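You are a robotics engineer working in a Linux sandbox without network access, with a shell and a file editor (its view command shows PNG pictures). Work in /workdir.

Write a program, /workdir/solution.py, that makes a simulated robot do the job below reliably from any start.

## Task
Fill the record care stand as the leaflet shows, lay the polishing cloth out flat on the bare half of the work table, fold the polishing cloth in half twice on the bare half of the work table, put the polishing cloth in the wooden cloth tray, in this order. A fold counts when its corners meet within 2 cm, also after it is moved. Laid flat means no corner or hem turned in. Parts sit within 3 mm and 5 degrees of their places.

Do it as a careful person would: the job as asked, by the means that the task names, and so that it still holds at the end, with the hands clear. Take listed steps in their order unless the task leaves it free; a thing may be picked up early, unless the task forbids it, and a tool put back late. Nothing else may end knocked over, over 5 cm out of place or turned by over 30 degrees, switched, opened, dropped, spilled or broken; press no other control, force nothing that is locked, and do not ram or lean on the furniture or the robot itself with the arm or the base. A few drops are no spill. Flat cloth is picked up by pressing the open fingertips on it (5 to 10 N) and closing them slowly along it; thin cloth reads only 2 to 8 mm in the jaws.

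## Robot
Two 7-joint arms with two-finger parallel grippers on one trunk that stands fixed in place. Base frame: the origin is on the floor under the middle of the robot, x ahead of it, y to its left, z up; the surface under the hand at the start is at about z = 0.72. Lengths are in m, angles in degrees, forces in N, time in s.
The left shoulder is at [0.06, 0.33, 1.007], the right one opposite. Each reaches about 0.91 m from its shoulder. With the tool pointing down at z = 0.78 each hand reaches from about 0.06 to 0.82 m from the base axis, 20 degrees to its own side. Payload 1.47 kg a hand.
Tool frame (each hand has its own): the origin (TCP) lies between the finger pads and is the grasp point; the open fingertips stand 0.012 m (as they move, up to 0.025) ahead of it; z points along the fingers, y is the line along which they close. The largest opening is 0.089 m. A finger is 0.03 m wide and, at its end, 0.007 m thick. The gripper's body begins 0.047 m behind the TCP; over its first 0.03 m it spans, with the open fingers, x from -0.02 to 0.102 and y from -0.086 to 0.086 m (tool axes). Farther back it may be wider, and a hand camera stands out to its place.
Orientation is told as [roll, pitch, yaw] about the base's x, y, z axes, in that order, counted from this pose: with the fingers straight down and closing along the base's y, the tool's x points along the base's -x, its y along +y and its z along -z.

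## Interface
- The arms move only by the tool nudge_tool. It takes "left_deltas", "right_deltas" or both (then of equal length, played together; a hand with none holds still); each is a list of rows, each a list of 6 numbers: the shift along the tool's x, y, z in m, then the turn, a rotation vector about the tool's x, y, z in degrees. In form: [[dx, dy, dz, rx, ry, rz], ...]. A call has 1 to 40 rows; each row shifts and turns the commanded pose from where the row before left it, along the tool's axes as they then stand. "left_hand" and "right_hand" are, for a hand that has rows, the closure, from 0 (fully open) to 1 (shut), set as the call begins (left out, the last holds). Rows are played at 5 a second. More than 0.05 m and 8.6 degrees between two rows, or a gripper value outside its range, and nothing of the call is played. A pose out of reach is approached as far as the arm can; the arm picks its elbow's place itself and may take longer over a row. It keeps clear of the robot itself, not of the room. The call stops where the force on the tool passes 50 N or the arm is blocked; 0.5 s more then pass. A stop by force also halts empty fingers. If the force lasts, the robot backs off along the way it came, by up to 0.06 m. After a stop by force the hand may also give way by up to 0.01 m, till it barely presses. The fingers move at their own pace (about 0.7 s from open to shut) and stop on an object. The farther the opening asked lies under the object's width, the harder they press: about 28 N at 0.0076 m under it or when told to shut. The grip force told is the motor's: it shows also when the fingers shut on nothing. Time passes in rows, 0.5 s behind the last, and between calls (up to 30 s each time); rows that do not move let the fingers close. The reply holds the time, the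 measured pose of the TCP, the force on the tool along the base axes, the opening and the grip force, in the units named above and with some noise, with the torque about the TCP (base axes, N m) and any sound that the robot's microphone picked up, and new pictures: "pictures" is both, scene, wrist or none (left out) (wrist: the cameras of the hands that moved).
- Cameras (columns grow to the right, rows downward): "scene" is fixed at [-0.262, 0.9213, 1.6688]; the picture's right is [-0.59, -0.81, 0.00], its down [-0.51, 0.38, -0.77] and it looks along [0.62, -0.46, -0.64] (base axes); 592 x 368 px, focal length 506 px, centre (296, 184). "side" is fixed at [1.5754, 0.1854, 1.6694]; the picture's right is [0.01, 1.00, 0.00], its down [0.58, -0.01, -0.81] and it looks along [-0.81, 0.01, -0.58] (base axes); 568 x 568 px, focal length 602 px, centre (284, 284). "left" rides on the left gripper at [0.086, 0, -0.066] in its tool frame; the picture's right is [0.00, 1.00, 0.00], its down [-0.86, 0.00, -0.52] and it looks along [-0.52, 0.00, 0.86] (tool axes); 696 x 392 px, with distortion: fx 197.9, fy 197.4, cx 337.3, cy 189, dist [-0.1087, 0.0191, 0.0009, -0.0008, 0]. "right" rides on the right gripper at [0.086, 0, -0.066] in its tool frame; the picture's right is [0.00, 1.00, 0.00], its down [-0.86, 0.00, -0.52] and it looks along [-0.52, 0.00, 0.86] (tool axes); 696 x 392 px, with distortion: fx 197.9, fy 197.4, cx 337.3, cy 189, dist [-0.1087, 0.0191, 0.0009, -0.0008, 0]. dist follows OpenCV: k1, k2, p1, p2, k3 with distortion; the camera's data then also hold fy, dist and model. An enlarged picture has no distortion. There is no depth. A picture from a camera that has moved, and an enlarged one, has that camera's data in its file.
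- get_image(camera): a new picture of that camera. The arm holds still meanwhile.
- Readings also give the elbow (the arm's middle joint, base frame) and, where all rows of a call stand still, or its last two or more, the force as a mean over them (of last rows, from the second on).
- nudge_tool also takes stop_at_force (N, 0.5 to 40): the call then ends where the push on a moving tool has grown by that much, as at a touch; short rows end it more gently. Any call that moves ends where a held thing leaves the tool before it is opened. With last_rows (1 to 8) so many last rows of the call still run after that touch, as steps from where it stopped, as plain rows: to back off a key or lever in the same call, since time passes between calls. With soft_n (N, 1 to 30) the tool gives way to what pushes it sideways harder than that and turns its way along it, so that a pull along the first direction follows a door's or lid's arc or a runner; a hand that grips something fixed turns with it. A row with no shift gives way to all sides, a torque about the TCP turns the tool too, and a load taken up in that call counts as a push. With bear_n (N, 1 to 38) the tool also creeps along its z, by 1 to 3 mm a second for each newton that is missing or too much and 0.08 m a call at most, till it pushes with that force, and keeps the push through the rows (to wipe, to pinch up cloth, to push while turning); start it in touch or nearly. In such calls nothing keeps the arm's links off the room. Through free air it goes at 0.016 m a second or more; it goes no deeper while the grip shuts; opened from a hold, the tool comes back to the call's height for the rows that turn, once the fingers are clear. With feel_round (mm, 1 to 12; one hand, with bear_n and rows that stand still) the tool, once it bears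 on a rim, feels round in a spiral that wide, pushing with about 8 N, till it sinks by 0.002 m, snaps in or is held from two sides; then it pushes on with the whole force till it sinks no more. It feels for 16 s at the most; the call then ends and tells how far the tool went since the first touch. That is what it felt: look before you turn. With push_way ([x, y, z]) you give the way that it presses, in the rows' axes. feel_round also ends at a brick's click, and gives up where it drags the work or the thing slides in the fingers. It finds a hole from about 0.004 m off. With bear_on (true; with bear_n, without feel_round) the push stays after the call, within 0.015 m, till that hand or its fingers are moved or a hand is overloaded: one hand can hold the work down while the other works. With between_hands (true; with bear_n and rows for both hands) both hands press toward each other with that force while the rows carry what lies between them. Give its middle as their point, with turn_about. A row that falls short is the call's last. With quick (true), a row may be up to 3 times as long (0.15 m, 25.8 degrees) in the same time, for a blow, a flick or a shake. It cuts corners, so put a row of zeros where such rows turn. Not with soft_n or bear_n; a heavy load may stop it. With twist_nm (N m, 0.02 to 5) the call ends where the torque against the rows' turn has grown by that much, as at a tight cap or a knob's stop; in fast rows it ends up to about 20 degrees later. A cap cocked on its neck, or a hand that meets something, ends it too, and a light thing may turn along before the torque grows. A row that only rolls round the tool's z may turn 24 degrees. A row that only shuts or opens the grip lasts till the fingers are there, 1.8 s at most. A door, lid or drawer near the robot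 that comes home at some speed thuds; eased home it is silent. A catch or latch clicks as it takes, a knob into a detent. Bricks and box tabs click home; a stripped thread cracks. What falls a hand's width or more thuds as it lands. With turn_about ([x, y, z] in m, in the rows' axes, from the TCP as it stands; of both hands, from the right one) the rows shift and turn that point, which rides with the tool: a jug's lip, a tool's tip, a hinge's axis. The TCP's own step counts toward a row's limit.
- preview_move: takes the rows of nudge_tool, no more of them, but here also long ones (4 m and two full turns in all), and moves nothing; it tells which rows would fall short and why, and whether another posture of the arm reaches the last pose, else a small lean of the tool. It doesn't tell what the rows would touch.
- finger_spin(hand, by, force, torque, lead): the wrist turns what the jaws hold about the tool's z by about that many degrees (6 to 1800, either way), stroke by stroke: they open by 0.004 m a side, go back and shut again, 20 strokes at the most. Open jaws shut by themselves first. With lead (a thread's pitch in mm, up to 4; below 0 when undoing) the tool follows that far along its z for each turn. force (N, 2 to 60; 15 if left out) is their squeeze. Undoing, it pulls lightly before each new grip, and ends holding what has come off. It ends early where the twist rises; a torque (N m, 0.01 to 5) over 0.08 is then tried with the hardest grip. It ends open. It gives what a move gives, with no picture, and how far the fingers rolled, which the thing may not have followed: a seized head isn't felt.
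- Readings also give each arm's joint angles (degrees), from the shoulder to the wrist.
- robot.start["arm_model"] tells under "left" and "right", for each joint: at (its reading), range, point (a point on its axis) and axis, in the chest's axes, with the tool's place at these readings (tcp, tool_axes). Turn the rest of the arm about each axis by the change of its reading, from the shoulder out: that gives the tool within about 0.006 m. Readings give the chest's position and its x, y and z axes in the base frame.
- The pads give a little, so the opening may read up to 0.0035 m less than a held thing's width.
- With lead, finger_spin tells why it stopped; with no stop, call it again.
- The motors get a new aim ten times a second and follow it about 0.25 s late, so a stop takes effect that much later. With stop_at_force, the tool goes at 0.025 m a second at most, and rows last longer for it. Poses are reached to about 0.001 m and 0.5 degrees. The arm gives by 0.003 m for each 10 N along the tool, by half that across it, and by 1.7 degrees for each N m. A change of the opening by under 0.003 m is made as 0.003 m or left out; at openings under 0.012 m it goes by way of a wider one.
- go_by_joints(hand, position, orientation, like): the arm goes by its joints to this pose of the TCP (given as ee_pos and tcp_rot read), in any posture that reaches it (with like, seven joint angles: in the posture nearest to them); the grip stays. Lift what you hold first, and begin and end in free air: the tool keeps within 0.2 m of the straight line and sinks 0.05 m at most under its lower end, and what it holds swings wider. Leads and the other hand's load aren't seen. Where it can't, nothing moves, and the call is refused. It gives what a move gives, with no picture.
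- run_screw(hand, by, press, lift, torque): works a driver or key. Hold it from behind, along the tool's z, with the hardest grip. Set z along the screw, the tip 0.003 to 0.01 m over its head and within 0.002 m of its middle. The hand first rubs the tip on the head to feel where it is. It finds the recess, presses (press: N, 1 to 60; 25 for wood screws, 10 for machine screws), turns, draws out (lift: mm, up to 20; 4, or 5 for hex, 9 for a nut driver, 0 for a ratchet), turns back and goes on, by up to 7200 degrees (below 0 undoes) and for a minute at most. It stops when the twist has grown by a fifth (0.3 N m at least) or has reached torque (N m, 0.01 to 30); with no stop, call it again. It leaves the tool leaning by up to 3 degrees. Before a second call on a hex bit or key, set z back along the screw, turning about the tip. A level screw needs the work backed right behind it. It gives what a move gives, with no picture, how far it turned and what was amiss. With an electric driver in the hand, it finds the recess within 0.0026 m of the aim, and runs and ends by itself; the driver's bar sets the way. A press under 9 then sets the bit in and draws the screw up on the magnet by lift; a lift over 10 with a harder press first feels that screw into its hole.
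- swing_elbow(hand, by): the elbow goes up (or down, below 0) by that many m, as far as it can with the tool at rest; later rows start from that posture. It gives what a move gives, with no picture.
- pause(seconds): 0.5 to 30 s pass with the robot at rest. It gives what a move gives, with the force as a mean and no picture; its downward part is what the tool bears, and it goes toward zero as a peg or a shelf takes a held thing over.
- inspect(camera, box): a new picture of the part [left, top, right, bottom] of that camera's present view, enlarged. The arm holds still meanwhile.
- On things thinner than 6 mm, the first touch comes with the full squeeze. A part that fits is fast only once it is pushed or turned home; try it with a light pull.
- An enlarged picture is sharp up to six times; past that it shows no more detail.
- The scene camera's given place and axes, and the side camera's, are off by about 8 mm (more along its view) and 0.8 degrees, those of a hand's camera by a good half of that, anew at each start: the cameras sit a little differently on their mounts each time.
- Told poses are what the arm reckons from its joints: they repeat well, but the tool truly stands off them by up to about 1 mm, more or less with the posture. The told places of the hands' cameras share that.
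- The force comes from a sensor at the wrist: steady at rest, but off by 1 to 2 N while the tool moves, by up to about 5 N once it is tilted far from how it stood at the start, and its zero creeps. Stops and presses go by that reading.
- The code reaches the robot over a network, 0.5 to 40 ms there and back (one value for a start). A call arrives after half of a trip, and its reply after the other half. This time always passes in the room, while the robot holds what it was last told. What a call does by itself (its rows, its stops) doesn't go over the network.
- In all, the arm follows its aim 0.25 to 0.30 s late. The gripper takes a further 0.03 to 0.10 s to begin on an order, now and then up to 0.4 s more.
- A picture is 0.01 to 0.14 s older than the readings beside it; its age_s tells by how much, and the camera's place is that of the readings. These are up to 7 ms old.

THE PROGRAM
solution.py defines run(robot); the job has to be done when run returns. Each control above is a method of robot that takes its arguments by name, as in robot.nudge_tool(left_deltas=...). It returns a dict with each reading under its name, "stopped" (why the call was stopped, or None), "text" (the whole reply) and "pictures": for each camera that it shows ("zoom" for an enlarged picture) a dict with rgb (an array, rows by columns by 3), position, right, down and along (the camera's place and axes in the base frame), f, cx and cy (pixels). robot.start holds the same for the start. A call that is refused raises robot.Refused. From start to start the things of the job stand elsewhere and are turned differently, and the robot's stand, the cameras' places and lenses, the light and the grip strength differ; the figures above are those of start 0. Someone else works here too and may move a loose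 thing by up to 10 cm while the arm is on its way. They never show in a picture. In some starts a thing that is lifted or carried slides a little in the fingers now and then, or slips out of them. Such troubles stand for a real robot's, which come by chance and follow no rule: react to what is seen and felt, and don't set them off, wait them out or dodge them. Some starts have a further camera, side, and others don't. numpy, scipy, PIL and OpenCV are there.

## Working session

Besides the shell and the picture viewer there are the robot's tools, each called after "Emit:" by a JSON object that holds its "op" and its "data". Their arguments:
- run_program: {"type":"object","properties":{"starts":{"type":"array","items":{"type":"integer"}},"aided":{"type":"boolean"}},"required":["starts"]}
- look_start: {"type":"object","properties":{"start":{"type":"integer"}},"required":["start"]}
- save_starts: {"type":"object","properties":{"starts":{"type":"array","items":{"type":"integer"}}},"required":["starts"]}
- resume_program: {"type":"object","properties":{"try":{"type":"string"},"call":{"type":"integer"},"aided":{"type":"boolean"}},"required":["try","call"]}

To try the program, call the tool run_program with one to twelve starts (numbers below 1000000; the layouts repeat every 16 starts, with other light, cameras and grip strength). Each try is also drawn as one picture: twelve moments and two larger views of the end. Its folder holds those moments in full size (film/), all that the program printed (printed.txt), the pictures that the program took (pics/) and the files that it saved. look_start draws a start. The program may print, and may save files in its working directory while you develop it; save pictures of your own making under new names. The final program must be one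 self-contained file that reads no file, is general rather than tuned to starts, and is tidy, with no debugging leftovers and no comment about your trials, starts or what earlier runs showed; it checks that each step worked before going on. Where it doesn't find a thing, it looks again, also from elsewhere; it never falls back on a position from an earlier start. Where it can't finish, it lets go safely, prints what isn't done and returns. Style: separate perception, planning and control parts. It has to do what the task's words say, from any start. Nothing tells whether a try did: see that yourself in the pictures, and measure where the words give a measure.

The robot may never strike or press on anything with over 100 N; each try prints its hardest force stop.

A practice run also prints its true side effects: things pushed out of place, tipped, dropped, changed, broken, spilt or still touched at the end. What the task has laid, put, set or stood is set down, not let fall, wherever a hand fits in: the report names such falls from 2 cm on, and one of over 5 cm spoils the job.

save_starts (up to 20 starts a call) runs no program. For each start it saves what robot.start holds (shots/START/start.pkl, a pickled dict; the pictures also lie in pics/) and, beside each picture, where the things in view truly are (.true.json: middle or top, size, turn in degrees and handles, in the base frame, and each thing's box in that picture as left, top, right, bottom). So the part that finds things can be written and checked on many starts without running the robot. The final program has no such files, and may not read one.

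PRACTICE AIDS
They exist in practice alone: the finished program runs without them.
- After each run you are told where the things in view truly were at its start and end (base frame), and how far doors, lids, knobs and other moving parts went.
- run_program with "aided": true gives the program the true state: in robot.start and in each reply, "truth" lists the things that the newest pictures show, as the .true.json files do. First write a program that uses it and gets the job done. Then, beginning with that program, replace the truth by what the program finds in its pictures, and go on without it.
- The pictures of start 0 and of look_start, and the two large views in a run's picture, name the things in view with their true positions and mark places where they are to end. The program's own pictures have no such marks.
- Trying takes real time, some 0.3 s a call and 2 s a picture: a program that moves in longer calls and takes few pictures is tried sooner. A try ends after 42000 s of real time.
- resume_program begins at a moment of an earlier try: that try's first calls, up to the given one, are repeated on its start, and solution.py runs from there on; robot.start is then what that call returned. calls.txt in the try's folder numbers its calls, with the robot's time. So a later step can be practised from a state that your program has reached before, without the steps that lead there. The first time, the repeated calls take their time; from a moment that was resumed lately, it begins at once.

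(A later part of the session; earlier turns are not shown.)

```bash
cd /workdir && sed -n 296,374p src/i_cloth.py; cat src/z_run.py src/a_head.py
```

```text
    def midway(self):
        return (self.bench.tip("left") + self.bench.tip("right")) / 2

    # ---- laying flat ----

    def take_by(self, grips, clear, **forces):
        """Pinches the cloth with the right hand at one of the grips: the first in reach, or a later one after a setback."""
        bench = self.bench
        choices = ((grip_pose("right", bench.frame.carrying(grip), opening, bench.obstacles()), opening) for grip, opening in grips)
        choices = list(itertools.islice((choice for choice in choices if choice[0]), self.setbacks + 1))
        if not choices:
            raise Setback("the cloth is out of reach")
        bench.rest("left")
        bench.pinch({"right": choices[-1][0]}, choices[-1][1], clear, **forces)
        self.peek('first')

    def trail(self, track):
        """Lifts what the right hand holds till it hangs free, and lays it out toward the tray in a long shape."""
        self.bench.carry({"right": [self.bench.tip("right") + UP * 0.08, [0.14, 0.06, 0.40], [0.14, 0.08, 0.40], [0.14, 0.02, 0.34], *track]}, 0.17)

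    def lay_out(self):
        """Lays what the right hand holds on the strip, so that its lowest point, which is a corner, lies at the left."""
        self.trail([[0.15, -0.11, 0.1], [0.15, -0.17, 0.012]])
        self.bench.let_go(["right"])
        self.tail = LEFTWARD

    def loosen(self, outline):
        """Lifts the top layer by its middle, so that folds fall open, and lays the cloth out again."""
        self.take_by([(middle_grip(outline, self.bench.tray_lane()), CREASE_OPENING)], 0.02, force=7, last_force=3)
        self.lay_out()

    def stretch(self, stance=None):
        """Draws the hands apart till the cloth between them is taut. Returns the span at which they can carry it."""
        middle = self.midway()
        self.bench.lead({side: [middle + sign * 0.17 * LEFTWARD] for side, sign in SIDES.items()}, 0.05, stance, rest=0, stop_at_force=2.5)
        self.bench.check_hold()
        return self.span() - 0.006

    def spread_by(self, grip):
        """Takes a grip with the left hand, stretches the cloth between both hands and combs it over the table's edge.
        The right hand keeps hold."""
        bench = self.bench
        pose = grip_pose("left", bench.frame.carrying(grip), CREASE_OPENING, bench.obstacles())
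        if pose is None:
            raise Setback("the cloth is out of reach")
        bench.pinch({"left": pose}, CREASE_OPENING, 0.006, force=8, last_force=3, squeeze=15)
        self.peek('second')
        middles = np.linspace(at_height(self.midway(), 0.1), [0.1, 0, 0.3], 3)
        ways = np.linspace(heading(bench.tip("left") - bench.tip("right")) % 360, 90, 3)
        arms = np.array([about_up(way)[:, 0] for way in ways]) * (self.span() - 0.003) / 2
        bench.carry({side: middles + sign * arms for side, sign in SIDES.items()}, 0.17, rest=0)
        self.carry_both([[0.1, 0, 0.33]], self.span(), 0.17, {"left": WIDE["left"]})
        self.carry_both([[-0.05, 0, 0.33], [-0.05, 0, 0.2], [0.04, 0, 0.08], [0.14, 0, 0.04], [0.29, 0, 0.03], [0.3, 0, 0.015]],
                        self.stretch(), 0.17)
        bench.let_go(["left"])

    def observe_held(self):
        """The outline of the cloth, which has to reach up to the right hand."""
        outline = self.observe()
        if outline.gap(self.bench.tip("right"))[0] > 0.09:
            raise Setback("the cloth has slipped out of the fingers")
        return outline

    def spread(self, outline, clear=0.007, **forces):
        """Opens the cloth out, so that a hem lies open on its near side."""
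        bench = self.bench
        self.take_by(tip_grips(self.observe((0, 1), outline.middle), bench.tray_lane(), self.tail), clear, **forces)
        self.tail = -AHEAD
        self.trail([[0.15, -0.2, 0.1], [0.15, -0.31, 0.05]])
        outline = self.observe_held()
        grip = shoulder_grip(outline, bench.tip("right"), range(-45, 46))
        self.note(outline, grip)
        if grip is None:
            bench.rest("left")
            self.lay_out()
            return
        self.spread_by(grip)
        outline, held = self.observe_held(), bench.tip("right")
        grip = None if open_hem(outline) else shoulder_grip(outline, held, range(10, 100)) or shoulder_grip(outline, held, range(-70, -10))
# ======================================================================================
# The whole job
# ======================================================================================

STEPS = ("filling the record care stand", "laying the polishing cloth flat", "folding it twice", "putting it in its tray")


def run(robot):
    rig = Rig(robot)
    stand, cloth = StandWork(rig), None
    try:
        stand.fill()
        cloth = ClothWork(rig, Bench(rig, stand.board))
        cloth.finish()
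        print("Done: the stand is filled, and the cloth lies folded twice in its tray.")
    except (Setback, Unfinished, robot.Refused) as trouble:
        steps_done = 1 + cloth.folds if cloth else 0
        print(f"Not done: {', '.join(STEPS[steps_done:])}. Stopped because {trouble}.")
    with contextlib.suppress(Setback, robot.Refused):
        if cloth:
            cloth.bench.withdraw()
        else:
            stand.back_off()
"""Fill the record care stand, then lay the polishing cloth flat, fold it twice and put it in its tray.

The file has five parts: geometry, what is known of the things, perception, planning and control,
followed by the steps of the job. Lengths are in m and angles in degrees unless a comment says otherwise.
"""

import contextlib
import itertools
from dataclasses import dataclass
from functools import partial

import cv2
import numpy as np
from scipy import ndimage
from scipy.spatial.transform import Rotation
```

```bash
cd /workdir && cat src/f_cloth.py
```

```text
# ======================================================================================
# Planning: where to pinch the cloth and how to lead it
# ======================================================================================

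HALF = CLOTH_SIDE / 2
AHEAD, LEFTWARD = np.eye(3)[:2]
CORNERS = np.array([[-1, -1, 0], [1, -1, 0], [1, 1, 0], [-1, 1, 0]], float)
HEM_INSET = 0.052
SIDE_INSET = 0.028
CREASE_OPENING = 0.046
GATHER_OPENING = 0.072
GATHERED_LENGTH = 0.251
EDGE_OPENING = 0.034
PINCH_FORCE = 10
FLAT_WITHIN = 0.0105
MOST_SKEW = 0.004
MOST_UNEVEN = 0.034
SIZES = ((CLOTH_SIDE, CLOTH_SIDE), (HALF, CLOTH_SIDE), (HALF, HALF))
LAYS = ("lift", "swing", "turn")

# Stances are the yaws of hands that work side by side: with their cameras inward, both to the right, or outward.
WIDE = {"left": 90, "right": -90}
NARROW = {"left": 90, "right": 90}
CLOSE = {"left": -90, "right": 90}
LEAST_SPANS = ((WIDE, 0.257), (NARROW, 0.207))


def fingertips(pose, gap=0.0):
    return pose.at + fingertip_reach(gap) * pose.axes[:, 2]


def tip_pose(side, tip, axes):
    """The pose of the tool that has its shut fingertips at tip, leaning as much as the arm needs."""
    for _ in range(2):
        axes = within_reach(side, Pose(tip - fingertip_reach(0.0) * axes[:, 2], axes)).axes
    return Pose(tip - fingertip_reach(0.0) * axes[:, 2], axes)


def pinch_pose(side, point, closing, opening, turn=100, obstacles=()):
    """The pose that has both open fingertips level at a point, closing along a heading, or None.
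    Of the two ways round, it takes the one whose wrist is turned nearest to turn."""
    skin = hand_shape(opening).skin(0.015)
    for lean in range(0, 21, 2):
        tip = point + UP * 0.015 * np.sin(np.radians(lean))
        leaning = [tool_axes(0, pitch, yaw) for pitch in (-lean, lean) for yaw in (closing - 90, closing + 90)]
        poses = [Pose(tip - fingertip_reach(opening) * axes[:, 2], axes) for axes in leaning]
        for pose in sorted(poses, key=lambda pose: abs(wrist_turn(side, pose) - turn)):
            if (all(reachable(side, pose.shifted(UP * rise), MOST_TURN) for rise in (0, 0.05))
                    and (clearances(pose.world(skin), obstacles) > 0.012).all()):
                return pose
    return None


def press_pose(side, frame, point):
    """The pose that has the shut fingertips at a point of the frame, leaning about its y so that their whole width bears."""
    for lean in range(41):
        axes = turned(LEFTWARD * -np.radians(lean)) @ tool_axes(0, 0, WIDE[side])
        pose = frame.carrying(Pose(point + UP * 0.007 * np.sin(np.radians(lean)) - fingertip_reach(0.0) * axes[:, 2], axes))
        if stretch(side, pose) < ARM_LENGTH - 0.008:
            break
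    return pose


def upright(side, pose, tip):
    """Axes with the fingers straight down and as near to the pose's yaw as the wrist allows at tip."""
    turn = wrist_turn(side, pose) + SIDES[side] * wrapped(heading(pose.at - SHOULDERS[side]) - heading(tip - SHOULDERS[side]))
    return tool_axes(0, 0, yaw_for(side, tip, np.clip(turn, 15, MOST_TURN)))


def side_gaps(outline, oblong, size, corner_margin=0.02):
    """For the near, right, far and left side of an oblong, how far points along it lie outside the outline."""
    corners = oblong.world(CORNERS * [*size, 0] / 2)
    gaps = []
    for a, b in zip(np.roll(corners, 1, axis=0), corners):
        gaps.append(outline.gap(np.linspace(a + corner_margin * unit(b - a), b - corner_margin * unit(b - a), 40)))
    return np.array(gaps)


def open_hem(outline, inward=0):
    """The side that has the cloth toward the heading inward, if most of the cloth lies open and that side is straight and
    long enough for both hands: a frame on it with x inward, and the room that there is along it for two pinches. Else None."""
    side, length = outline.straight_side(inward + 180)
    places = np.arange(0.019 - length / 2, length / 2 - 0.019, 0.001)
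    pads = [side.world([[HEM_INSET + x, place, 0] for x in (-0.027, 0.027)]) for place in places]
    places = places[[outline.gap(pair).max() < -0.01 for pair in pads]]
    if (outline.area < 0.53 * CLOTH_SIDE ** 2 or length > 0.34 or abs(heading(side.axes[:, 0]) - inward) > 32
            or len(places) < 1000 * LEAST_SPANS[-1][1] or np.abs(places).max() < length / 2 - 0.03):
        return None
    return side.carrying(Pose(LEFTWARD * (places[0] + places[-1]) / 2)), np.ptp(places)


def paired_pinches(frame, line, span, stance):
    """Poses for both hands that pinch across a line so far apart, or None. line is its middle, with y along it."""
    poses = {}
    for side, sign in SIDES.items():
        place = line.carrying(Pose(sign * span / 2 * LEFTWARD))
        wish = frame.carrying(place).carrying(Pose(np.zeros(3), tool_axes(0, 0, stance[side])))
        poses[side] = pinch_pose(side, wish.at, heading(frame.axes @ line.axes[:, 0]), CREASE_OPENING, wrist_turn(side, wish))
        if not poses[side] or np.linalg.norm(wish.turn_to(poses[side])) > 45 or place.world(CORNERS * [0.03, 0.015, 0])[:, 0].min() < 0.007:
            return None
    return poses


def near_pinches(frame, outline):
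    """Poses for both hands that pinch the near side by its ends, and their stance; or None."""
    found = open_hem(outline)
    if not found:
        return None
    side, room = found
    stance, least = next((choice for choice in LEAST_SPANS if choice[1] <= room), LEAST_SPANS[-1])
    poses = paired_pinches(frame, side.carrying(Pose(AHEAD * HEM_INSET)), max(room - 0.018, least), stance)
    return poses and (poses, stance)


def side_pinches(frame, outline):
    """Poses for both hands that pinch the right side, the left hand at its near end and the right one as far along as
    it reaches; or None."""
    found = open_hem(outline, 90)
    if not found:
        return None
    side, room = found
    for less in np.arange(0.018, room - LEAST_SPANS[-1][1], 0.005):
        poses = paired_pinches(frame, side.carrying(Pose([HEM_INSET, (less - 0.018) / 2, 0])), room - less, NARROW)
        if poses and frame.local(poses["right"].at)[0] < 0.305:
            return poses
    return None


def leaning_back(side, pose, angle):
    """The pose with the wrist leaning toward its shoulder."""
    hinge = np.cross(unit(at_height(pose.at - SHOULDERS[side], 0)), UP)
    return tip_pose(side, fingertips(pose), turned(hinge * np.radians(angle)) @ pose.axes)


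def close_pinch(side, line, place, opening):
    """The pose of a hand that pinches across a line close beside the other hand, at a place along the line's y."""
    axes = tool_axes(0, 0, CLOSE[side])
    return line.carrying(Pose(place * LEFTWARD - fingertip_reach(opening) * axes[:, 2], axes))


def crease_pinch(packet):
    """The right hand's pose for taking the folded cloth by the middle of its last crease: one fingertip bears on
    the cloth just behind the crease, which lifts it, and the other is rolled down to the table before it."""
    axes = turned(LEFTWARD * np.radians(4)) @ tool_axes(0, 0, -90)
    tip = np.array([HALF / 2 - 0.023 + EDGE_OPENING / 2, 0, 0.002])
    return packet.carrying(Pose(tip - fingertip_reach(EDGE_OPENING) * axes[:, 2], axes))


def faults(outline, square):
    """For each of the square's CORNERS, how far the outline strays from it or from the sides next to it."""
    sides = side_gaps(outline, square, SIZES[0])
    sides = np.maximum(sides + 0.002, -sides - 0.001)
    beside = np.maximum(sides[:, 20:].max(axis=1), np.roll(sides[:, :20].max(axis=1), -1))
    return np.maximum(outline.gap(square.world(CORNERS * HALF)), beside)


def skew(outline, square):
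    """How far the near hem is offset to the left against the far hem."""
    sides = side_gaps(outline, square, SIZES[0])
    near, right, far, left = np.polyfit(np.linspace(0.065, 0.935, sides.shape[1]), sides.T, 1)[0]
    return (near - right + far - left) / 2


def suitable_remedies(outline, square, tried):
    """Yields what may help cloth that doesn't lie flat, the most promising first, given what has been tried.
    Smoothing opens what is tucked under the near hem, wiping a corner that is turned up, and lifting the cloth by a hem
    what hangs opposite. Swinging it round and turning it over bring other faults to those places."""
    lays = [remedy for remedy in tried if remedy in LAYS]
    lately = list(itertools.takewhile(lambda remedy: remedy not in LAYS, reversed(tried)))
    corners = faults(outline, square)
    near, right, far, left = np.percentile(side_gaps(outline, square, SIZES[0]), 70, axis=1) > 0.012
    is_square = corners.max() < 0.045 and abs(heading(square.axes[:, 0])) < 12
    is_dog_eared = is_square and not (near or right or far or left)
    if outline.points[:, 0].min() < 0.001 and tried[-1:] != ["pull"]:
        yield "pull"
    if is_square and "smooth" not in lately:
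        yield "smooth"
    if is_dog_eared and "wipe" not in lately:
        yield "wipe"
    if len(lays) < (8 if outline.area > 0.8 * CLOTH_SIDE ** 2 else 4):
        if lays and lays[-1] != "turn":
            if right or left or (is_dog_eared and corners.argmax() % 2):
                yield "swing"
            if is_square or lays[-1] == "swing" or lays[-2:] == ["lift", "lift"]:
                yield "turn"
        yield from ("lift", "swing")


def find_folded(outline, folds, facing):
    """The pose of the cloth if the outline shows it neatly folded so many times, or None. Its x points to the last
    crease, which lies about along the heading facing."""
    oblong = fit_oblong(outline, SIZES[folds], facing)
    sides = side_gaps(outline, oblong, SIZES[folds])
    excess = -(np.median(sides[:2], axis=1) + np.median(sides[2:], axis=1))
    if excess.max() > 0.011 or np.abs(sides).max() > (0.012 if folds == 1 else 0.0095):
        return None
    return oblong if folds == 1 or outline.unevenness() < MOST_UNEVEN else None


def lies_in_tray(outline, tray):
    """Whether the outline is that of the neatly folded cloth and lies within the walls of the tray at this pose."""
    return (np.abs(tray.local(outline.points)[:, :2]).max() < TRAY_ROOM / 2 + 0.003
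            and find_folded(outline, 2, heading(tray.axes[:, 0])) is not None)


def lies_at(pose, goal, distance, angle):
    return apart(pose.at, goal.at) < distance and np.linalg.norm(pose.turn_to(goal)) < angle


def grip_pose(side, grip, opening, obstacles):
    """A pose for pinching at a grip, closing as nearly along its x as the arm can, or None."""
    for swerve in (0, 15, -15, 30, -30, 45, -45, 60, -60, 75, -75, 90):
        pose = pinch_pose(side, grip.at, heading(grip.axes[:, 0]) + swerve, opening, obstacles=obstacles)
        if pose is not None and wrist_turn(side, pose) < 250:
            return pose
    return None


def has_footing(points, tray):
    """How far each point lies within the places where fingers can stand: off the tray's rim and the table's edge."""
    points = np.atleast_2d(points)
    off_rim = np.abs(np.abs(tray.local(points)[:, :2]).max(axis=1) - TRAY_ROOM / 2)
    return np.minimum(off_rim - 0.03, points[:, 0] - 0.018)


def middle_grip(outline, tray):
    """The grip that lies deepest in the outline."""
    points = outline.middle + outline.plan.cells[::4, ::4].reshape(-1, 3)
    return Pose(points[np.minimum(-outline.gap(points), has_footing(points, tray)).argmax()])


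def tip_grips(outline, tray, way):
    """Grips by the outline's tips, each with the fingers' opening, beginning with the tip that lies farthest in one way."""
    grips, corners = [], outline.corners()
    for point, inward, angle in sorted(outline.spikes(), key=lambda spike: -spike[0] @ way):
        corner = next((corner for corner in corners if apart(corner.at, point) < 0.02), None)
        depth, opening = (0.025, 0.03) if corner is None else (0.038, 0.038)
        if corner is not None:
            point, inward = corner.at, unit(corner.axes[:, 0] + corner.axes[:, 1])
        for more in (0.0, 0.012):
            grip = Pose(point + (depth + more) * inward, about_up(heading(inward) + 90))
            if angle < 125 and has_footing(grip.at, tray)[0] > 0:
                grips.append((grip, opening + more))
    return grips


def shoulder_grip(outline, held, asides):
    """A grip far from the held point, and far aside from the line to the cloth's end, which is its diagonal.
    There it is near to a corner that shares a hem with the held one. asides are the angles from that line to choose from."""
    held = at_height(held, 0)
    diagonal = heading(max(outline.points - held, key=np.linalg.norm))
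    pads = [[x * (CREASE_OPENING / 2 + 0.004), y, 0] for x in (-1, 0, 1) for y in (0, 0.013)]
    places = itertools.product(np.arange(0.18, 0.291, 0.005), asides)
    for distance, aside in sorted(places, key=lambda place: -150 * place[0] - abs(place[1])):
        grip = Pose(held, about_up(diagonal + aside - 90)).carrying(Pose(LEFTWARD * distance))
        if outline.gap(grip.world(pads)).max() < -0.007 and grip.world(pads)[:, 0].min() > 0.008:
            return grip
    return None
```

```bash
cd /workdir && cat src/d_cloth.py src/g_control.py; cat dbg.py xp.py xq.py
```

```text
# ======================================================================================
# Perception: the table's edge, the tray and the cloth
# ======================================================================================

def find_table_edge(view, board):
    """A frame on the table's near edge beside the board, with its x into the table, or None."""
    plan = Plan(Pose(at_height(board.world([-0.15, -0.3, 0]), TABLE_Z), board.axes), 0.3, 0.002)
    wood = plan.of(view, 2 * view.tones[..., 0] - view.tones[..., 2])
    known = ndimage.binary_erosion(plan.known(view), iterations=3)
    rise = known * ndimage.gaussian_filter(wood, (1, 2), order=(1, 0))
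    rows, columns = np.arange(len(rise)), np.flatnonzero(known.sum(axis=0) > 60)[::3]
    if len(columns) < 30:
        return None
    slopes = np.arange(-0.3, 0.301, 0.01)
    lines = np.round(rows[:, None, None] + slopes[:, None] * (columns - len(rise) // 2)).astype(int)
    merits = np.percentile(rise[np.clip(lines, 0, len(rise) - 1), columns], 40, axis=-1)
    if merits.max() < 0.03:
        return None
    near = np.clip(lines[np.unravel_index(merits.argmax(), merits.shape)] + np.arange(-2, 3)[:, None], 0, len(rise) - 1)
    weights = np.maximum(rise[near, columns], 0) ** 2
    points = plan.cells[near, columns]
    slope, offset = np.polyfit(points[..., 1].ravel(), points[..., 0].ravel(), 1, w=np.sqrt(weights).ravel())
    return plan.frame.carrying(Pose([offset, 0, 0], about_up(-np.degrees(np.arctan(slope)))))


def fit_tray(view, guess):
    """The tray as the view shows it near a guess, or None."""
    guesses = [Body(TRAY, guess.at, guess.axes @ about_up(turn)) for turn in range(-5, 6)]
    return locate([view], guesses, 0.014, (), 0.35)


def find_tray(view, edge):
    """The tray, as a dark square on the table, or None."""
    plan = Plan(edge.carrying(Pose([0.42, -0.25, 0.012])), 0.5, 0.005)
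    redness = view.tones[..., 0] - 1.5 * view.tones[..., 1]
    pose = find_pattern(view, redness, plan, lambda deep, wide, _: (deep < 0.113) & (wide < 0.113))
    return pose and fit_tray(view, pose)


def yellowness(view):
    """How yellow each pixel is, in a measure by which wood and all greys are alike."""
    red, green, blue = np.moveaxis(np.log(cv2.GaussianBlur(view.rgb, (0, 0), 1.0) + 4.0), -1, 0)
    return (green - blue) + 2 * (green - red)


class Outline:
    """What all the views show as covered by the cloth, about some middle and at its height, in the bench's frame."""

    def __init__(self, views, bench, middle):
        self.middle, self.view = at_height(middle, 0), views[0]
        self.plan = Plan(bench.carrying(Pose(middle)), 0.42, 0.0012)
        seen, bare, self.least_tint = False, False, np.inf
        for view in views:
            tint, known = self.plan.of(view, yellowness(view)), self.plan.known(view)
            if known.any():
                self.least_tint = np.percentile(tint[known], 25) + 0.22
                seen, bare = seen | known, bare | (known & (tint < self.least_tint))
        covered = np.broadcast_to(seen & ~bare, self.plan.cells.shape[:2]).astype(np.uint8)
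        covered = cv2.morphologyEx(covered, cv2.MORPH_CLOSE, np.ones((3, 3), np.uint8))
        contours = cv2.findContours(covered, cv2.RETR_EXTERNAL, cv2.CHAIN_APPROX_NONE)[0]
        contour = max(contours, key=cv2.contourArea, default=np.zeros((1, 1, 2), np.int32))
        inside = cv2.drawContours(np.zeros_like(covered), [contour], 0, 1, cv2.FILLED)
        self.area = float(inside.sum()) * self.plan.step ** 2
        self.centre = self.middle + (self.plan.cells[inside > 0].mean(axis=0) if self.area else 0)
        self.gaps = self.plan.step * (cv2.distanceTransform(1 - inside, cv2.DIST_L2, 5) - cv2.distanceTransform(inside, cv2.DIST_L2, 5))
        self.points = self.evenly_spaced(self.middle + self.plan.cells[contour[:, 0, 1], contour[:, 0, 0]])
        ahead = np.roll(self.points, -5, axis=0) - np.roll(self.points, 5, axis=0)
        self.normals = unit(np.cross(ahead, UP))
        if ((self.points - self.centre) * self.normals).sum() < 0:
            self.points, self.normals = self.points[::-1], -self.normals[::-1]

    @staticmethod
    def evenly_spaced(points):
        """Points 1 mm apart along a closed line."""
        points = ndimage.gaussian_filter1d(points, 1.0, axis=0, mode="wrap")
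        lengths = np.r_[0, np.cumsum(np.linalg.norm(np.diff(points, axis=0), axis=1))]
        return np.c_[tuple(np.interp(np.arange(0, lengths[-1] + 1e-4, 0.001), lengths, values) for values in points.T)]

    def gap(self, points):
        """How far each point lies outside the outline; below zero inside it."""
        cells = (np.atleast_2d(points) - self.middle - self.plan.cells[0, 0]) / self.plan.step
        return ndimage.map_coordinates(self.gaps, cells[:, :2].T, order=1, mode="nearest")

    def unevenness(self):
        """How much the shading changes within a finger's width inside the outline, as it does at wrinkles and bulges."""
        inside = (self.gaps < -0.005).astype(float)
        shade = inside * np.log(self.plan.of(self.view, self.view.rgb[..., :2].mean(axis=-1)) + 4.0)
        fine, coarse = (ndimage.gaussian_filter(shade, blur) / ndimage.gaussian_filter(inside, blur).clip(0.001) for blur in (3.5, 10))
        return float(np.percentile(np.abs(fine - coarse)[self.gaps < -0.012], 98))

    def disagreement(self, view, margin=0.015):
        """The area that a later view shows as covered in a band outside the outline, or as bare well inside it."""
        covered = self.plan.of(view, yellowness(view)) > self.least_tint
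        wrong = self.plan.known(view) & np.where(covered, np.abs(self.gaps - 2 * margin) < margin, self.gaps < -margin)
        return float(ndimage.binary_opening(wrong, iterations=3).sum()) * self.plan.step ** 2

    def later_length(self, view, line):
        """How long a later view shows the cloth to be along the x of a frame in the base frame."""
        plan = Plan(line.shifted(UP * 0.004), 0.2, 0.001)
        covered = plan.known(view) & (plan.of(view, yellowness(view)) > self.least_tint)
        places = plan.cells[covered[:, np.abs(plan.cells[0, :, 1]) < 0.008].mean(axis=1) > 0.5, 0, 0]
        return float(np.ptp(places)) if len(places) else 0.0

    def later_share(self, view, point):
        """What share of the table about a point in the base frame a later view shows as covered."""
        plan = Plan(Pose(point), 0.025, 0.002)
        known = plan.known(view)
        return float((known & (plan.of(view, yellowness(view)) > self.least_tint)).sum() / max(known.sum(), 1))

    def straight_side(self, facing):
        """The longest straight stretch that faces about along a heading: its middle as a frame with x inward, and its length."""
        best, side = self.points[:0], Pose(self.centre, about_up(facing + 180))
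        for yaw in facing + 180 + np.arange(-44, 45, 2):
            points = self.points[self.normals @ about_up(yaw)[:, 0] < -0.87]
            depths = points @ about_up(yaw)[:, 0]
            for depth in depths[::8]:
                if (np.abs(depths - depth) < 0.008).sum() > len(best):
                    best, side = points[np.abs(depths - depth) < 0.008], Pose(self.centre, about_up(yaw))
        if len(best) < 20:
            return side, 0.0
        deep, along, _ = side.local(best).T
        slope, offset = np.polyfit(along, deep, 1)
        middle = (along.min() + along.max()) / 2
        return side.carrying(Pose([offset + slope * middle, middle, 0], about_up(-np.degrees(np.arctan(slope))))), np.ptp(along) + 0.006

    def spikes(self, arm=25):
        """The outline's outward corners, the sharpest first: each as its place, the way inward and its angle."""
        before, after = (unit(np.roll(self.points, shift, axis=0) - self.points) for shift in (arm, -arm))
        angles = np.degrees(np.arctan2(np.cross(after, before)[:, 2], (after * before).sum(axis=1))) % 360
        sharpest = np.flatnonzero((angles == ndimage.minimum_filter1d(angles, 2 * arm + 1, mode="wrap")) & (angles < 140))
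        return [(self.points[k], unit(before[k] + after[k]), angles[k]) for k in sharpest[np.argsort(angles[sharpest])]]

    def corners(self, arm=70, tip=20):
        """The outline's square corners that have straight sides, each as a frame with x and y along those sides."""
        found = []
        for point, _, _ in self.spikes():
            run = np.roll(self.points, -np.linalg.norm(self.points - point, axis=1).argmin(), axis=0)
            after, before = run[tip:arm], run[-arm:-tip]
            if len(run) < 4 * arm:
                break
            axes = about_up(heading(unit(after[-1] - after[0]) + np.cross(unit(before[0] - before[-1]), UP)))
            across = [(before @ axes)[:, 0], (after @ axes)[:, 1]]
            corner = Pose(axes @ [across[0].mean(), across[1].mean(), 0], axes)
            if max(map(np.ptp, across)) < 0.008 and apart(corner.at, point) < 0.02:
                found.append(corner)
        return found


def fit_oblong(outline, size, facing=0.0):
    """The pose of an oblong of this size (along its x and y) that has as much of the outline on its sides as can be.
    Its x lies within 45 degrees of the heading facing."""
    half, best, most = np.array(size) / 2, None, -np.inf
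    places = np.arange(-0.1, 0.1001, 0.002)[:, None]
    for yaw in facing + np.arange(-45, 45, 1.5):
        axes = about_up(yaw)
        points, normals = (outline.points[::4] - outline.centre) @ axes, outline.normals[::4] @ axes
        shift, merit = np.zeros(3), 0.0
        for k in (0, 1):
            facing = np.where(np.abs(normals[:, k]) > 0.96, np.sign(normals[:, k]), np.nan)
            merits = (np.abs(points[:, k] - places - facing * half[k]) < 0.004).sum(axis=1)
            merits = merits - 0.5 * (np.abs(points[:, k] - places) > half[k] + 0.008).sum(axis=1)
            shift[k], merit = places[merits.argmax(), 0], merit + merits.max()
        if merit > most:
            best, most = Pose(outline.centre + axes @ shift, axes), merit

    def residuals(change):
        pose = best.carrying(Pose([*change[:2], 0], about_up(change[2])))
        misses = np.abs(pose.local(outline.points)[:, :2]) - half
        return misses.max(axis=1), np.ones(len(misses))

    for scale in (0.003, 0.002):
        change = solve(lambda change: (residuals(change)[0] / scale, residuals(change)[1]), np.array([0.005, 0.005, 2.0]), 1.0)
        best = best.carrying(Pose([*change[:2], 0], about_up(change[2])))
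    return best
# ======================================================================================
# Control: moving the hands and taking pictures
# ======================================================================================

class Setback(Exception):
    """A step didn't work, but may work when it is tried again."""


class Unfinished(Exception):
    """The job can't be carried on."""


class Rig:
    """The robot, with its latest readings. Poses are in the base frame."""

    def __init__(self, robot):
        self.robot = robot
        self.readings = dict(robot.start)
        self.lenses = robot.start["pictures"]
        self.cameras = {name: Camera() for name in self.lenses}

    def call(self, control, **arguments):
        reply = getattr(self.robot, control)(**arguments)
        self.readings.update(reply)
        return reply

    @property
    def time(self):
        return self.readings["time"]

    def pose(self, side):
        return Pose(self.readings[f"{side}_ee_pos"], tool_axes(*self.readings[f"{side}_tcp_rot"]))

    def gap(self, side):
        return self.readings[f"{side}_finger_gap"]

    def grip(self, side):
        return self.readings[f"{side}_grip_force"]

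    def hand(self, side, whole=True):
        return Body(hand_shape(self.gap(side), whole), self.pose(side).at, self.pose(side).axes)

    def force(self, side):
        return np.array(self.readings[f"{side}_wrist_force"])

    def torque(self, side):
        """The torque on the tool, about its own axes."""
        return np.array(self.readings[f"{side}_wrist_torque"]) @ self.pose(side).axes

    def move(self, paths, speed=0.2, gaps=None, rest=2, **options):
        """Moves each hand of paths through its waypoints (as many for each), starting and ending gently.
        gaps are openings to take as the move begins. Returns why the move was stopped, or None."""
        tracks = {side: [self.pose(side), *path] for side, path in paths.items()}
        legs = np.max([[max(np.linalg.norm(b.at - a.at) * 5 / speed, np.linalg.norm(a.turn_to(b)) / 7.5) + 1e-6
                        for a, b in zip(track, track[1:])] for track in tracks.values()], axis=0)
        marks = np.r_[0, np.cumsum(legs)]
        count = int(np.ceil(marks[-1])) + (2 if marks[-1] > 1 else 0)
        paces = np.minimum(np.minimum(np.arange(count) + 1, count - np.arange(count)) / 3, 1)
        places = np.interp(np.cumsum(paces) / paces.sum() * marks[-1], marks, np.arange(len(marks)))
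        rows = {}
        for side, track in tracks.items():
            legs_reached = np.minimum(places.astype(int), len(track) - 2)
            poses = [track[0], *(track[leg].toward(track[leg + 1], place - leg) for leg, place in zip(legs_reached, places))]
            rows[side] = [[*map(float, a.local(b.at)), *map(float, a.turn_to(b))] for a, b in zip(poses, poses[1:])]
        stopped = self.play({side: rows[side] + [[0.0] * 6] * rest for side in rows}, gaps, **options)
        if not stopped and any(np.linalg.norm(self.pose(side).at - path[-1].at) > 0.02 for side, path in paths.items()):
            return "the arm fell short of its goal"
        return stopped

    def play(self, rows, gaps=None, **options):
        closures = {f"{side}_hand": float(np.clip(1 - gap / WIDEST_GAP, 0, 1)) for side, gap in (gaps or {}).items()}
        for first in range(0, len(next(iter(rows.values()))), 40):
            deltas = {f"{side}_deltas": side_rows[first:first + 40] for side, side_rows in rows.items()}
            stopped = self.call("nudge_tool", **deltas, **closures, **options)["stopped"]
            if stopped:
                return stopped
            closures = {}
        return None

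    def hold(self, sides, rows=2, gap=None, **options):
        """Keeps the hands still for some rows, while their fingers go to the opening gap if one is given."""
        return self.play({side: [[0.0] * 6] * rows for side in sides}, None if gap is None else dict.fromkeys(sides, gap), **options)

    def settle(self, side, goal):
        """Takes out what is left sideways between the hand and a goal that it has nearly reached."""
        for _ in range(3):
            if apart(self.pose(side).at, goal.at) < 0.0006:
                break
            self.move({side: [goal]}, speed=0.05, rest=1)

    def take_posture(self, side, position, yaw):
        """Goes by the joints to a pose in free air, with the elbow up and the last joint on its outer side."""
        joints = [0, 0, 0, 90, 0, 90, -135]
< truncated lines 268-300 >
... cv2.circle(im, tuple(int(x) for x in np.round(u)), 1, (0, 255, 0) if w > .3 else (255, 0, 255), -1)
    cv2.imwrite('d%03d_%s.png' % (_N[0], name), im)
_call = Rig.call
def _logged(self, control, **a):
    if __import__('os').path.exists('/workdir/STOPFILE') or __import__('os').path.exists('STOPFILE'): raise RuntimeError('stopped by hand')
    _RIG[0] = self; r = _call(self, control, **a); _N[0] += 1
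    t = r.get('truth')
    if t: _TRUTH.update({x['name']: x for x in (t['things'] if isinstance(t, dict) else t)})
    if control == 'inspect':
        _pickle.dump((r['pictures']['zoom'], a['camera'], self.cameras[a['camera']].mount, self.cameras[a['camera']].gains, {s: (self.pose(s).at, self.pose(s).axes, self.gap(s)) for s in SIDES}, dict(_TRUTH)), open('v%03d.pkl' % _N[0], 'wb'))
        log('#%d look' % _N[0], a['camera'])
    else:
        sides = [s for s in SIDES if s + '_deltas' in a or a.get('hand') == s]
        log('#%d' % _N[0], control[:5], len(a.get('left_deltas') or a.get('right_deltas') or []), {k: (round(v, 2) if isinstance(v, float) else v) for k, v in a.items() if 'deltas' not in k and k != 'push_way'} or '',
            *['%s %s %s gap %.1f g%.0f F%s' % (s[0], self.pose(s).at * 1000, np.array(self.readings[s + '_tcp_rot']), self.gap(s) * 1000, self.readings[s + '_grip_force'], self.force(s)) for s in sides], ('STOP ' + r['stopped'][:60]) if r.get('stopped') else '')
        _LAST[0] = r.get('text', '')
        if 'feel_round' in a or 'sound' in r and r['sound']: log('   ', r['text'][:300].replace('\n', ' '), r.get('sound'))
    return r
Rig.call = _logged
_move = Rig.move
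def _moved(self, *a, **k):
    r = _move(self, *a, **k)
    if r and 'fell short' in r: log('   SHORT', _LAST[0][:260].replace('\n', ' '), self.readings['left_joint angles'], self.readings['right_joint angles'])
    return r
Rig.move = _moved
def _wrap(cls, name, after=None):
    f = getattr(cls, name)
    def g(self, *a, **k):
        name in ('recheck', 'search') or log('>', name, *[x.name for x in a if isinstance(x, Part)])
        try: r = f(self, *a, **k)
        except Setback as e: log('< SETBACK', name, e); raise
        if after: after(self, r, *a)
        return r
    setattr(cls, name, g)
def _err(name, body):
    t = _TRUTH.get(name)
    return (body.middle - t['centre']) * 1000 if t else None
def _after_stand(self, r):
    log('mount', self.rig.cameras['left'].mount * 1000, 'stand', _err('record care stand', self.stand), round(self.stand.yaw, 2))
_wrap(StandWork, 'find_stand', _after_stand)
for _n in ('find_part', 'pick', 'insert', 'put_in', 'back_off'): _wrap(StandWork, _n)
_wrap(StandWork, 'recheck', lambda self, r, part, body, *a: log('  recheck', None if r is None else ((r.at - body.at) * 1000, _err(part.name, r))))
_wrap(StandWork, 'search', lambda self, r, parts, views: log('  search', [p.name.split()[-1] + ':' + ('seated' if p in self.seated else str(_err(p.name, self.loose[p])) if p in self.loose else 'LOST') for p in parts]))
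_ns = StandWork.note_slide
def _note_slide(self, view):
    load = self.load; was = load.as_seen; e = self.seat(load.part).put(self.rig.pose(self.side).carrying(was)); seen, merit = self.seen_in_hand(view, e, self.things())
    _ns(self, view)
    log('  slide', 'TAKEN' if load.as_seen is not was else '', (seen.at - was.at) * 1000, was.turn_to(seen), 'ev0 %.2f unmoved %.2f fit %.2f' % (load.merit, evidence(view, e, self.things()), merit), 'stand ev %.2f' % evidence(view, fit(self.stand, view, [e, *self.other_parts()]), [e, *self.other_parts()]))
StandWork.note_slide = _note_slide
for _n in ('unfold', 'loosen', 'settle', 'bring_near', 'turn_over', 'take_by', 'lay_out', 'spread_by', 'lift_by_near_hem', 'swing_round', 'wipe', 'straighten', 'comb_out', 'pull_in', 'smooth', 'fold_first', 'fold_second', 'shift', 'put_away'):
    if hasattr(ClothWork, _n): _wrap(ClothWork, _n)
_run = run
def run(robot):
    try: _run(robot)
    except Exception: log(_tb.format_exc()); print(_tb.format_exc()[-200:])
    log('done real %.0f' % (_time.time() - _T0))
# ---- experiment helpers (dev only) ----
import os as _os, pickle as _pk, re as _re
START = int(_re.search(r'start(\d+)', _os.getcwd()).group(1))
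_init = Rig.__init__
def _init2(self, robot):
    f = '/workdir/cache/lens%d.pkl' % START
    if 'scene' in robot.start.get('pictures', {}) and 'left' in robot.start['pictures']:
        _pk.dump(robot.start['pictures'], open(f, 'wb'))
    else:
        robot.start['pictures'] = _pk.load(open(f, 'rb')) if _os.path.exists(f) else _pk.load(open('/workdir/shots/%d/start.pkl' % START, 'rb'))['pictures']
    _init(self, robot)
    _RIG[0] = self
    t = robot.start.get('truth')
    if t: _TRUTH.update({x['name']: x for x in (t['things'] if isinstance(t, dict) else t)})
Rig.__init__ = _init2
def true_corners():
    c = _TRUTH['polishing cloth']; k = np.array(c['own_corners'])
    0 and log('  TRUE corners', (k * 1000).round().astype(int).tolist(), 'open', c['lies_open'], 'top', c['top_z'], 'sides', np.linalg.norm(k - np.roll(k, 1, 0), axis=1) * 1000)
    return k
def snap(rig, cam, pts, name):
    v = rig.look(cam, pts); im = v.rgb[..., ::-1].astype(np.uint8).copy()
    if 'polishing cloth' in _TRUTH:
        for i, u in enumerate(v.project(true_corners())):
            u = tuple(int(x) for x in np.clip(u, -999, 9999)); cv2.circle(im, u, 3, (0, 0, 255), 1); cv2.putText(im, str(i), (u[0] + 4, u[1] - 4), 0, .4, (255, 0, 0), 1)
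    cv2.imwrite('s%03d_%s.png' % (_N[0], name), im); return v
def P(x, y, z, roll=0, pitch=0, yaw=0): return Pose([x, y, z], tool_axes(roll, pitch, yaw))
def overhead(rig, c, name, side='left', h=0.36, half=0.19):
    c = at_height(c, TABLE_Z); goal = look_pose(side, c + [-0.12, 0, h], c, 40); now = rig.pose(side)
    up = Pose(at_height(now.at, max(now.at[2], 0.9)), now.axes)
    rig.move({side: [up, *between(side, up, goal)]}); return snap(rig, side, around(c, half), name)
def xpose(s, x, y, z, pitch=0, yaw=90):
    return within_reach(s, Pose([x, y, max(z, 0.745)], turned([0, np.radians(pitch), 0]) @ tool_axes(0, 0, yaw * SIDES[s])))
def pinch(rig, goals, gap=0.055, bear=7):
    S = list(goals)
    up = {s: Pose(at_height(rig.pose(s).at, max(rig.pose(s).at[2], 0.82)), rig.pose(s).axes) for s in S}
    rig.move({s: [up[s], Pose(at_height(g.at, 0.82), g.axes), Pose(at_height(g.at, 0.76), g.axes)] for s, g in goals.items()}, gaps=dict.fromkeys(S, gap), rest=0)
    rig.move({s: [Pose(at_height(g.at, 0.7425), g.axes)] for s, g in goals.items()}, 0.05, rest=1)
    rig.hold(S, 2, bear_n=bear); rig.hold(S, 2, 0.0, bear_n=bear)
    if max(rig.gap(s) for s in S) > 0.003: rig.hold(S, 2, 0.0, bear_n=3)
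def park_right(rig): 
    now = rig.pose('right'); rig.move({'right': [Pose(at_height(now.at, max(now.at[2], 0.85)), now.axes), P(0.42, -0.25, 0.95, yaw=-70)]})
def touch(rig, goals, gap=0.02, bear=5):
    S = list(goals)
    up = {s: Pose(at_height(rig.pose(s).at, max(rig.pose(s).at[2], 0.80)), rig.pose(s).axes) for s in S}
    rig.move({s: [up[s], Pose(at_height(g.at, 0.80), g.axes), Pose(at_height(g.at, 0.765), g.axes)] for s, g in goals.items()}, gaps=dict.fromkeys(S, gap), rest=0)
    rig.move({s: [Pose(at_height(g.at, 0.7212 + fingertip_reach(gap)), g.axes)] for s, g in goals.items()}, 0.05, rest=1)
    rig.hold(S, 2, bear_n=bear)
def shift(rig, sides, d, speed=0.06, **k):
    return rig.move({s: [rig.pose(s).shifted(np.array(d))] for s in sides}, speed, **k)
def sidepose(s, q, theta=42, psi=0):
    axes = turned([np.radians(-SIDES[s] * theta), 0, 0]) @ tool_axes(0, 0, -SIDES[s] * psi)
    return Pose(np.array(q) - 0.024 * axes[:, 2], axes)
def side_posture(rig, s, pose):
    rpy = Rotation.from_matrix(pose.axes @ FINGERS_DOWN).as_euler('xyz', degrees=True)
    rig.call('go_by_joints', hand=s, position=[float(x) for x in pose.at], orientation=[float(x) for x in rpy], like=[0, 5, 0, 135, 50, 60, 130])
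    log(rig.readings[s + '_joint angles'])
def flat_axes(s, el, az, roll):
    k = SIDES[s]; return about_up(k * (90 - az)) @ turned([np.radians(-k * (90 - el)), 0, 0]) @ tool_axes(0, 0, 180 + k * roll)
def flatpose(s, q, el, az, roll, gap=0.0):
    """q: middle of the lower pad's tip line"""
    axes = flat_axes(s, el, az, roll); n = SIDES[s] * axes[:, 1]
    return Pose(np.array(q) + n * gap / 2 - fingertip_reach(gap) * axes[:, 2], axes)
def posture(rig, s, pose, like):
    rpy = Rotation.from_matrix(pose.axes @ FINGERS_DOWN).as_euler('xyz', degrees=True)
    rig.call('go_by_joints', hand=s, position=[float(x) for x in pose.at], orientation=[float(x) for x in rpy], like=like)
    log(rig.readings[s + '_joint angles'])
RUN = int(_re.search(r'runs/(\d+)', _os.getcwd()).group(1))
# ---- cloth experiment helpers (dev only) ----
def dev_bench(rig, fresh=True):
    f = '/workdir/cache/bench%d.pkl' % START
    if fresh:
        rig.move({"right": [RESTING['right']]})
        rig.take_posture("left", *PARKED)
        sw = StandWork(rig); sw.search = lambda *a: True; sw.find_stand()
        b = Bench(rig, sw.board); b.survey()
        _pk.dump((b.board.at, b.board.axes, b.frame.at, b.frame.axes, b.tray.at, b.tray.axes, b.width, rig.cameras['left'].mount, rig.cameras['left'].gains), open(f, 'wb'))
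        t = _TRUTH.get('wooden cloth tray') or _TRUTH.get('tray')
        log('bench', (b.frame.at - b.board.at) * 1000, round(heading(b.frame.axes[:, 0]), 2), 'w %.3f' % b.width, 'tray', t and ((b.tray.at - (t.get('top') or t['centre'])) * 1000, b.tray.yaw - t['yaw'] - 90))
    else:
        d = _pk.load(open(f, 'rb')); b = Bench(rig, Body(BOARD, d[0], d[1])); b.frame = Pose(d[2], d[3]); b.tray = Body(TRAY, d[4], d[5]); b.width = d[6]
        rig.cameras['left'].mount, rig.cameras['left'].gains = d[7:9]
    _BENCH[0] = b
    return b
_BENCH = [None]
_sv = Bench.survey
def _sv2(b):
    _sv(b); _BENCH[0] = b; rig = b.rig
    _pk.dump((b.board.at, b.board.axes, b.frame.at, b.frame.axes, b.tray.at, b.tray.axes, b.width, rig.cameras['left'].mount, rig.cameras['left'].gains), open('/workdir/cache/bench%d.pkl' % START, 'wb'))
    log('  bench', b.frame.at * 1000, round(heading(b.frame.axes[:, 0]), 2), 'w %.3f' % b.width)
Bench.survey = _sv2
def tc():
    c = _TRUTH.get('polishing cloth')
    if not c: return None
    k = _BENCH[0].frame.local(np.array(c['own_corners']))
    log('  TRUE', (k * 1000).round().astype(int).tolist(), 'open', c['lies_open'], 'top %.0f' % (c['top_z'] * 1000 - 720), 'sides', (np.linalg.norm(k - np.roll(k, 1, 0), axis=1) * 1000).round(), 'MEET %.0f' % (1000 * np.linalg.norm(k[:, None] - k, axis=2).max()))
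    return k
def planpic(view, o, name, polys=(), dots=()):
    im = o.plan.of(view, view.rgb)[..., ::-1].astype(np.uint8)[::-1, ::-1].copy(); n = len(im) - 1
    U = lambda p: tuple(n - int(round(x)) for x in ((np.asarray(p) - o.middle - o.plan.cells[0, 0]) / o.plan.step)[1::-1])
    for p in o.points[::4]: cv2.circle(im, U(p), 0, (255, 0, 255), -1)
    for poly in polys: cv2.polylines(im, [np.array([U(p) for p in poly])], True, (0, 0, 255), 1)
    for p in dots: cv2.drawMarker(im, U(p), (255, 255, 0), cv2.MARKER_CROSS, 9)
    k = tc()
    for i, p in enumerate([] if k is None else k): cv2.circle(im, U(p), 3, (255, 0, 0), 1); cv2.putText(im, str(i), (U(p)[0] + 4, U(p)[1] - 4), 0, .45, (255, 0, 0), 1)
    cv2.imwrite('s%03d_%s.png' % (_N[0], name), im[170:-180, 120:-120])
_VIEW = [None]
_oi = Outline.__init__
def _oi2(self, views, *a, **k): _oi(self, views, *a, **k); self.view = views[0]
Outline.__init__ = _oi2
def _report(self, o):
    size = SIZES[self.folds]; sq = fit_oblong(o, size, self.crease if self.folds else 0)
    cs = sq.world(CORNERS * [*size, 0] / 2); sg = side_gaps(o, sq, size) * 1000
    extra = ('faults', faults(o, sq) * 1000, 'hem', (lambda r: r and (round(heading(r[0].axes[:, 0])), round(r[1] * 1000)))(open_hem(o)), self.remedies, 'skew %.1f' % (1000 * skew(o, sq))) if not self.folds else ('excess', -(np.median(sg[:2], axis=1) + np.median(sg[2:], axis=1)), 'uneven %.3f' % o.unevenness())
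    log('  SEEN f%d area %.2f' % (self.folds, o.area / CLOTH_SIDE ** 2), sq.at[:2] * 1000, '%.1f' % heading(sq.axes[:, 0]), 'sides', sg.min(1).round(), sg.max(1).round(), 'corners', (o.gap(cs) * 1000).round(), *extra)
    planpic(o.view, o, 'state', [cs])
_dis = Outline.disagreement
def _dis2(self, view, *a):
    r = _dis(self, view, *a); log('  DISAGREE %.1f cm2' % (r * 1e4)); return r
Outline.disagreement = _dis2
ClothWork.report = _report
def _note(self, o, g):
    h = open_hem(o); log('  NOTE area %.2f' % (o.area / CLOTH_SIDE ** 2), 'held %.0f' % (o.gap(self.bench.tip('right'))[0] * 1000), 'hem', h and round(h[1] * 1000), 'grip', g and (g.at[:2] * 1000, round(heading(g.axes[:, 0]))))
    planpic(o.view, o, 'kite', [g.world([[-.023, 0, 0], [.023, 0, 0]])] if g else [])
ClothWork.note = _note

def state(c, size, name, height=0.004):
    o = c.observe(height=height); f = fit_oblong(o, size); sg = side_gaps(o, f, size) * 1000
    log('  SEEN', name, 'area %.2f' % (o.area / CLOTH_SIDE ** 2), f.at[:2] * 1000, '%.1f' % heading(f.axes[:, 0]), 'sides', sg.min(1), sg.max(1))
    planpic(o.view, o, name, [f.world(CORNERS * [*size, 0] / 2)]); k = _BENCH[0].frame.local(np.array(_TRUTH['polishing cloth']['own_corners'])); log('  MEET %.0f' % (1000 * np.linalg.norm(k[:, None] - k, axis=2).max())); return f
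def peek(rig, name):
    b = _BENCH[0]; snap(rig, 'side' if 'side' in rig.lenses else 'scene', b.frame.world([[x, y, z] for x in (0.05, 0.3) for y in ((-0.13, 0.13) if name == 'hang' else (-0.45, -0.05)) for z in (0, .17 if name == 'hang' else .05)]), name)
    tc()
def _peek(self, name, v=0, line=None):
    if name == 'tent':
        log('  TENT LEN %.0f' % (1000 * v.later_length(self.rig.look('left'), line.carrying(Pose(LEFTWARD * 0.05)))), 'line', self.bench.frame.local(line.at) * 1000); tc(); return
    log('  GAPS', name, [(round(self.rig.gap(s) * 1000, 1), round(self.rig.grip(s))) for s in BOTH], 'LEN %.0f' % (v * 1000) if v else '')
    if name in ('pinched', 'taken'): jaws(self.rig, name, ['left' if name == 'pinched' else 'right'])
    if name in ('top', 'stretched'): snap(self.rig, 'side' if 'side' in self.rig.lenses else 'scene', self.bench.frame.world([[x, y, z] for x in (0.05, 0.2) for y in (-0.2, 0.2) for z in (0, .42)]), name); tc()
ClothWork.peek = _peek
def jaws(rig, name, sides=BOTH):
    for s in sides: snap(rig, s, rig.pose(s).world([[x, y, z] for x in (0, 0.03) for y in (-0.05, 0.05) for z in (-0.015, 0.07)]), name + '_' + s)
    tc()
def zoomat(rig, cam, p, half, name):
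    b = _BENCH[0]; snap(rig, cam, b.frame.world(np.array(p) + half * np.array([[x, y, z] for x in (-1, 1) for y in (-1, 1) for z in (0, .5)])), name)
def closeup(rig, side, p, yaw, name, half=0.035, back=0.12, h=0.12):
    b = _BENCH[0]; eye = b.frame.world(np.array(p) - back * about_up(yaw)[:, 0] + UP * h); ax = tool_axes(0, -25, heading(b.frame.axes[:, 0]) + yaw)
    b.travel({side: within_reach(side, Pose(eye - ax @ HAND_CAMERA.at, ax))}, 0.06, {side: 0.0}); zoomat(rig, side, p, half, name)
```

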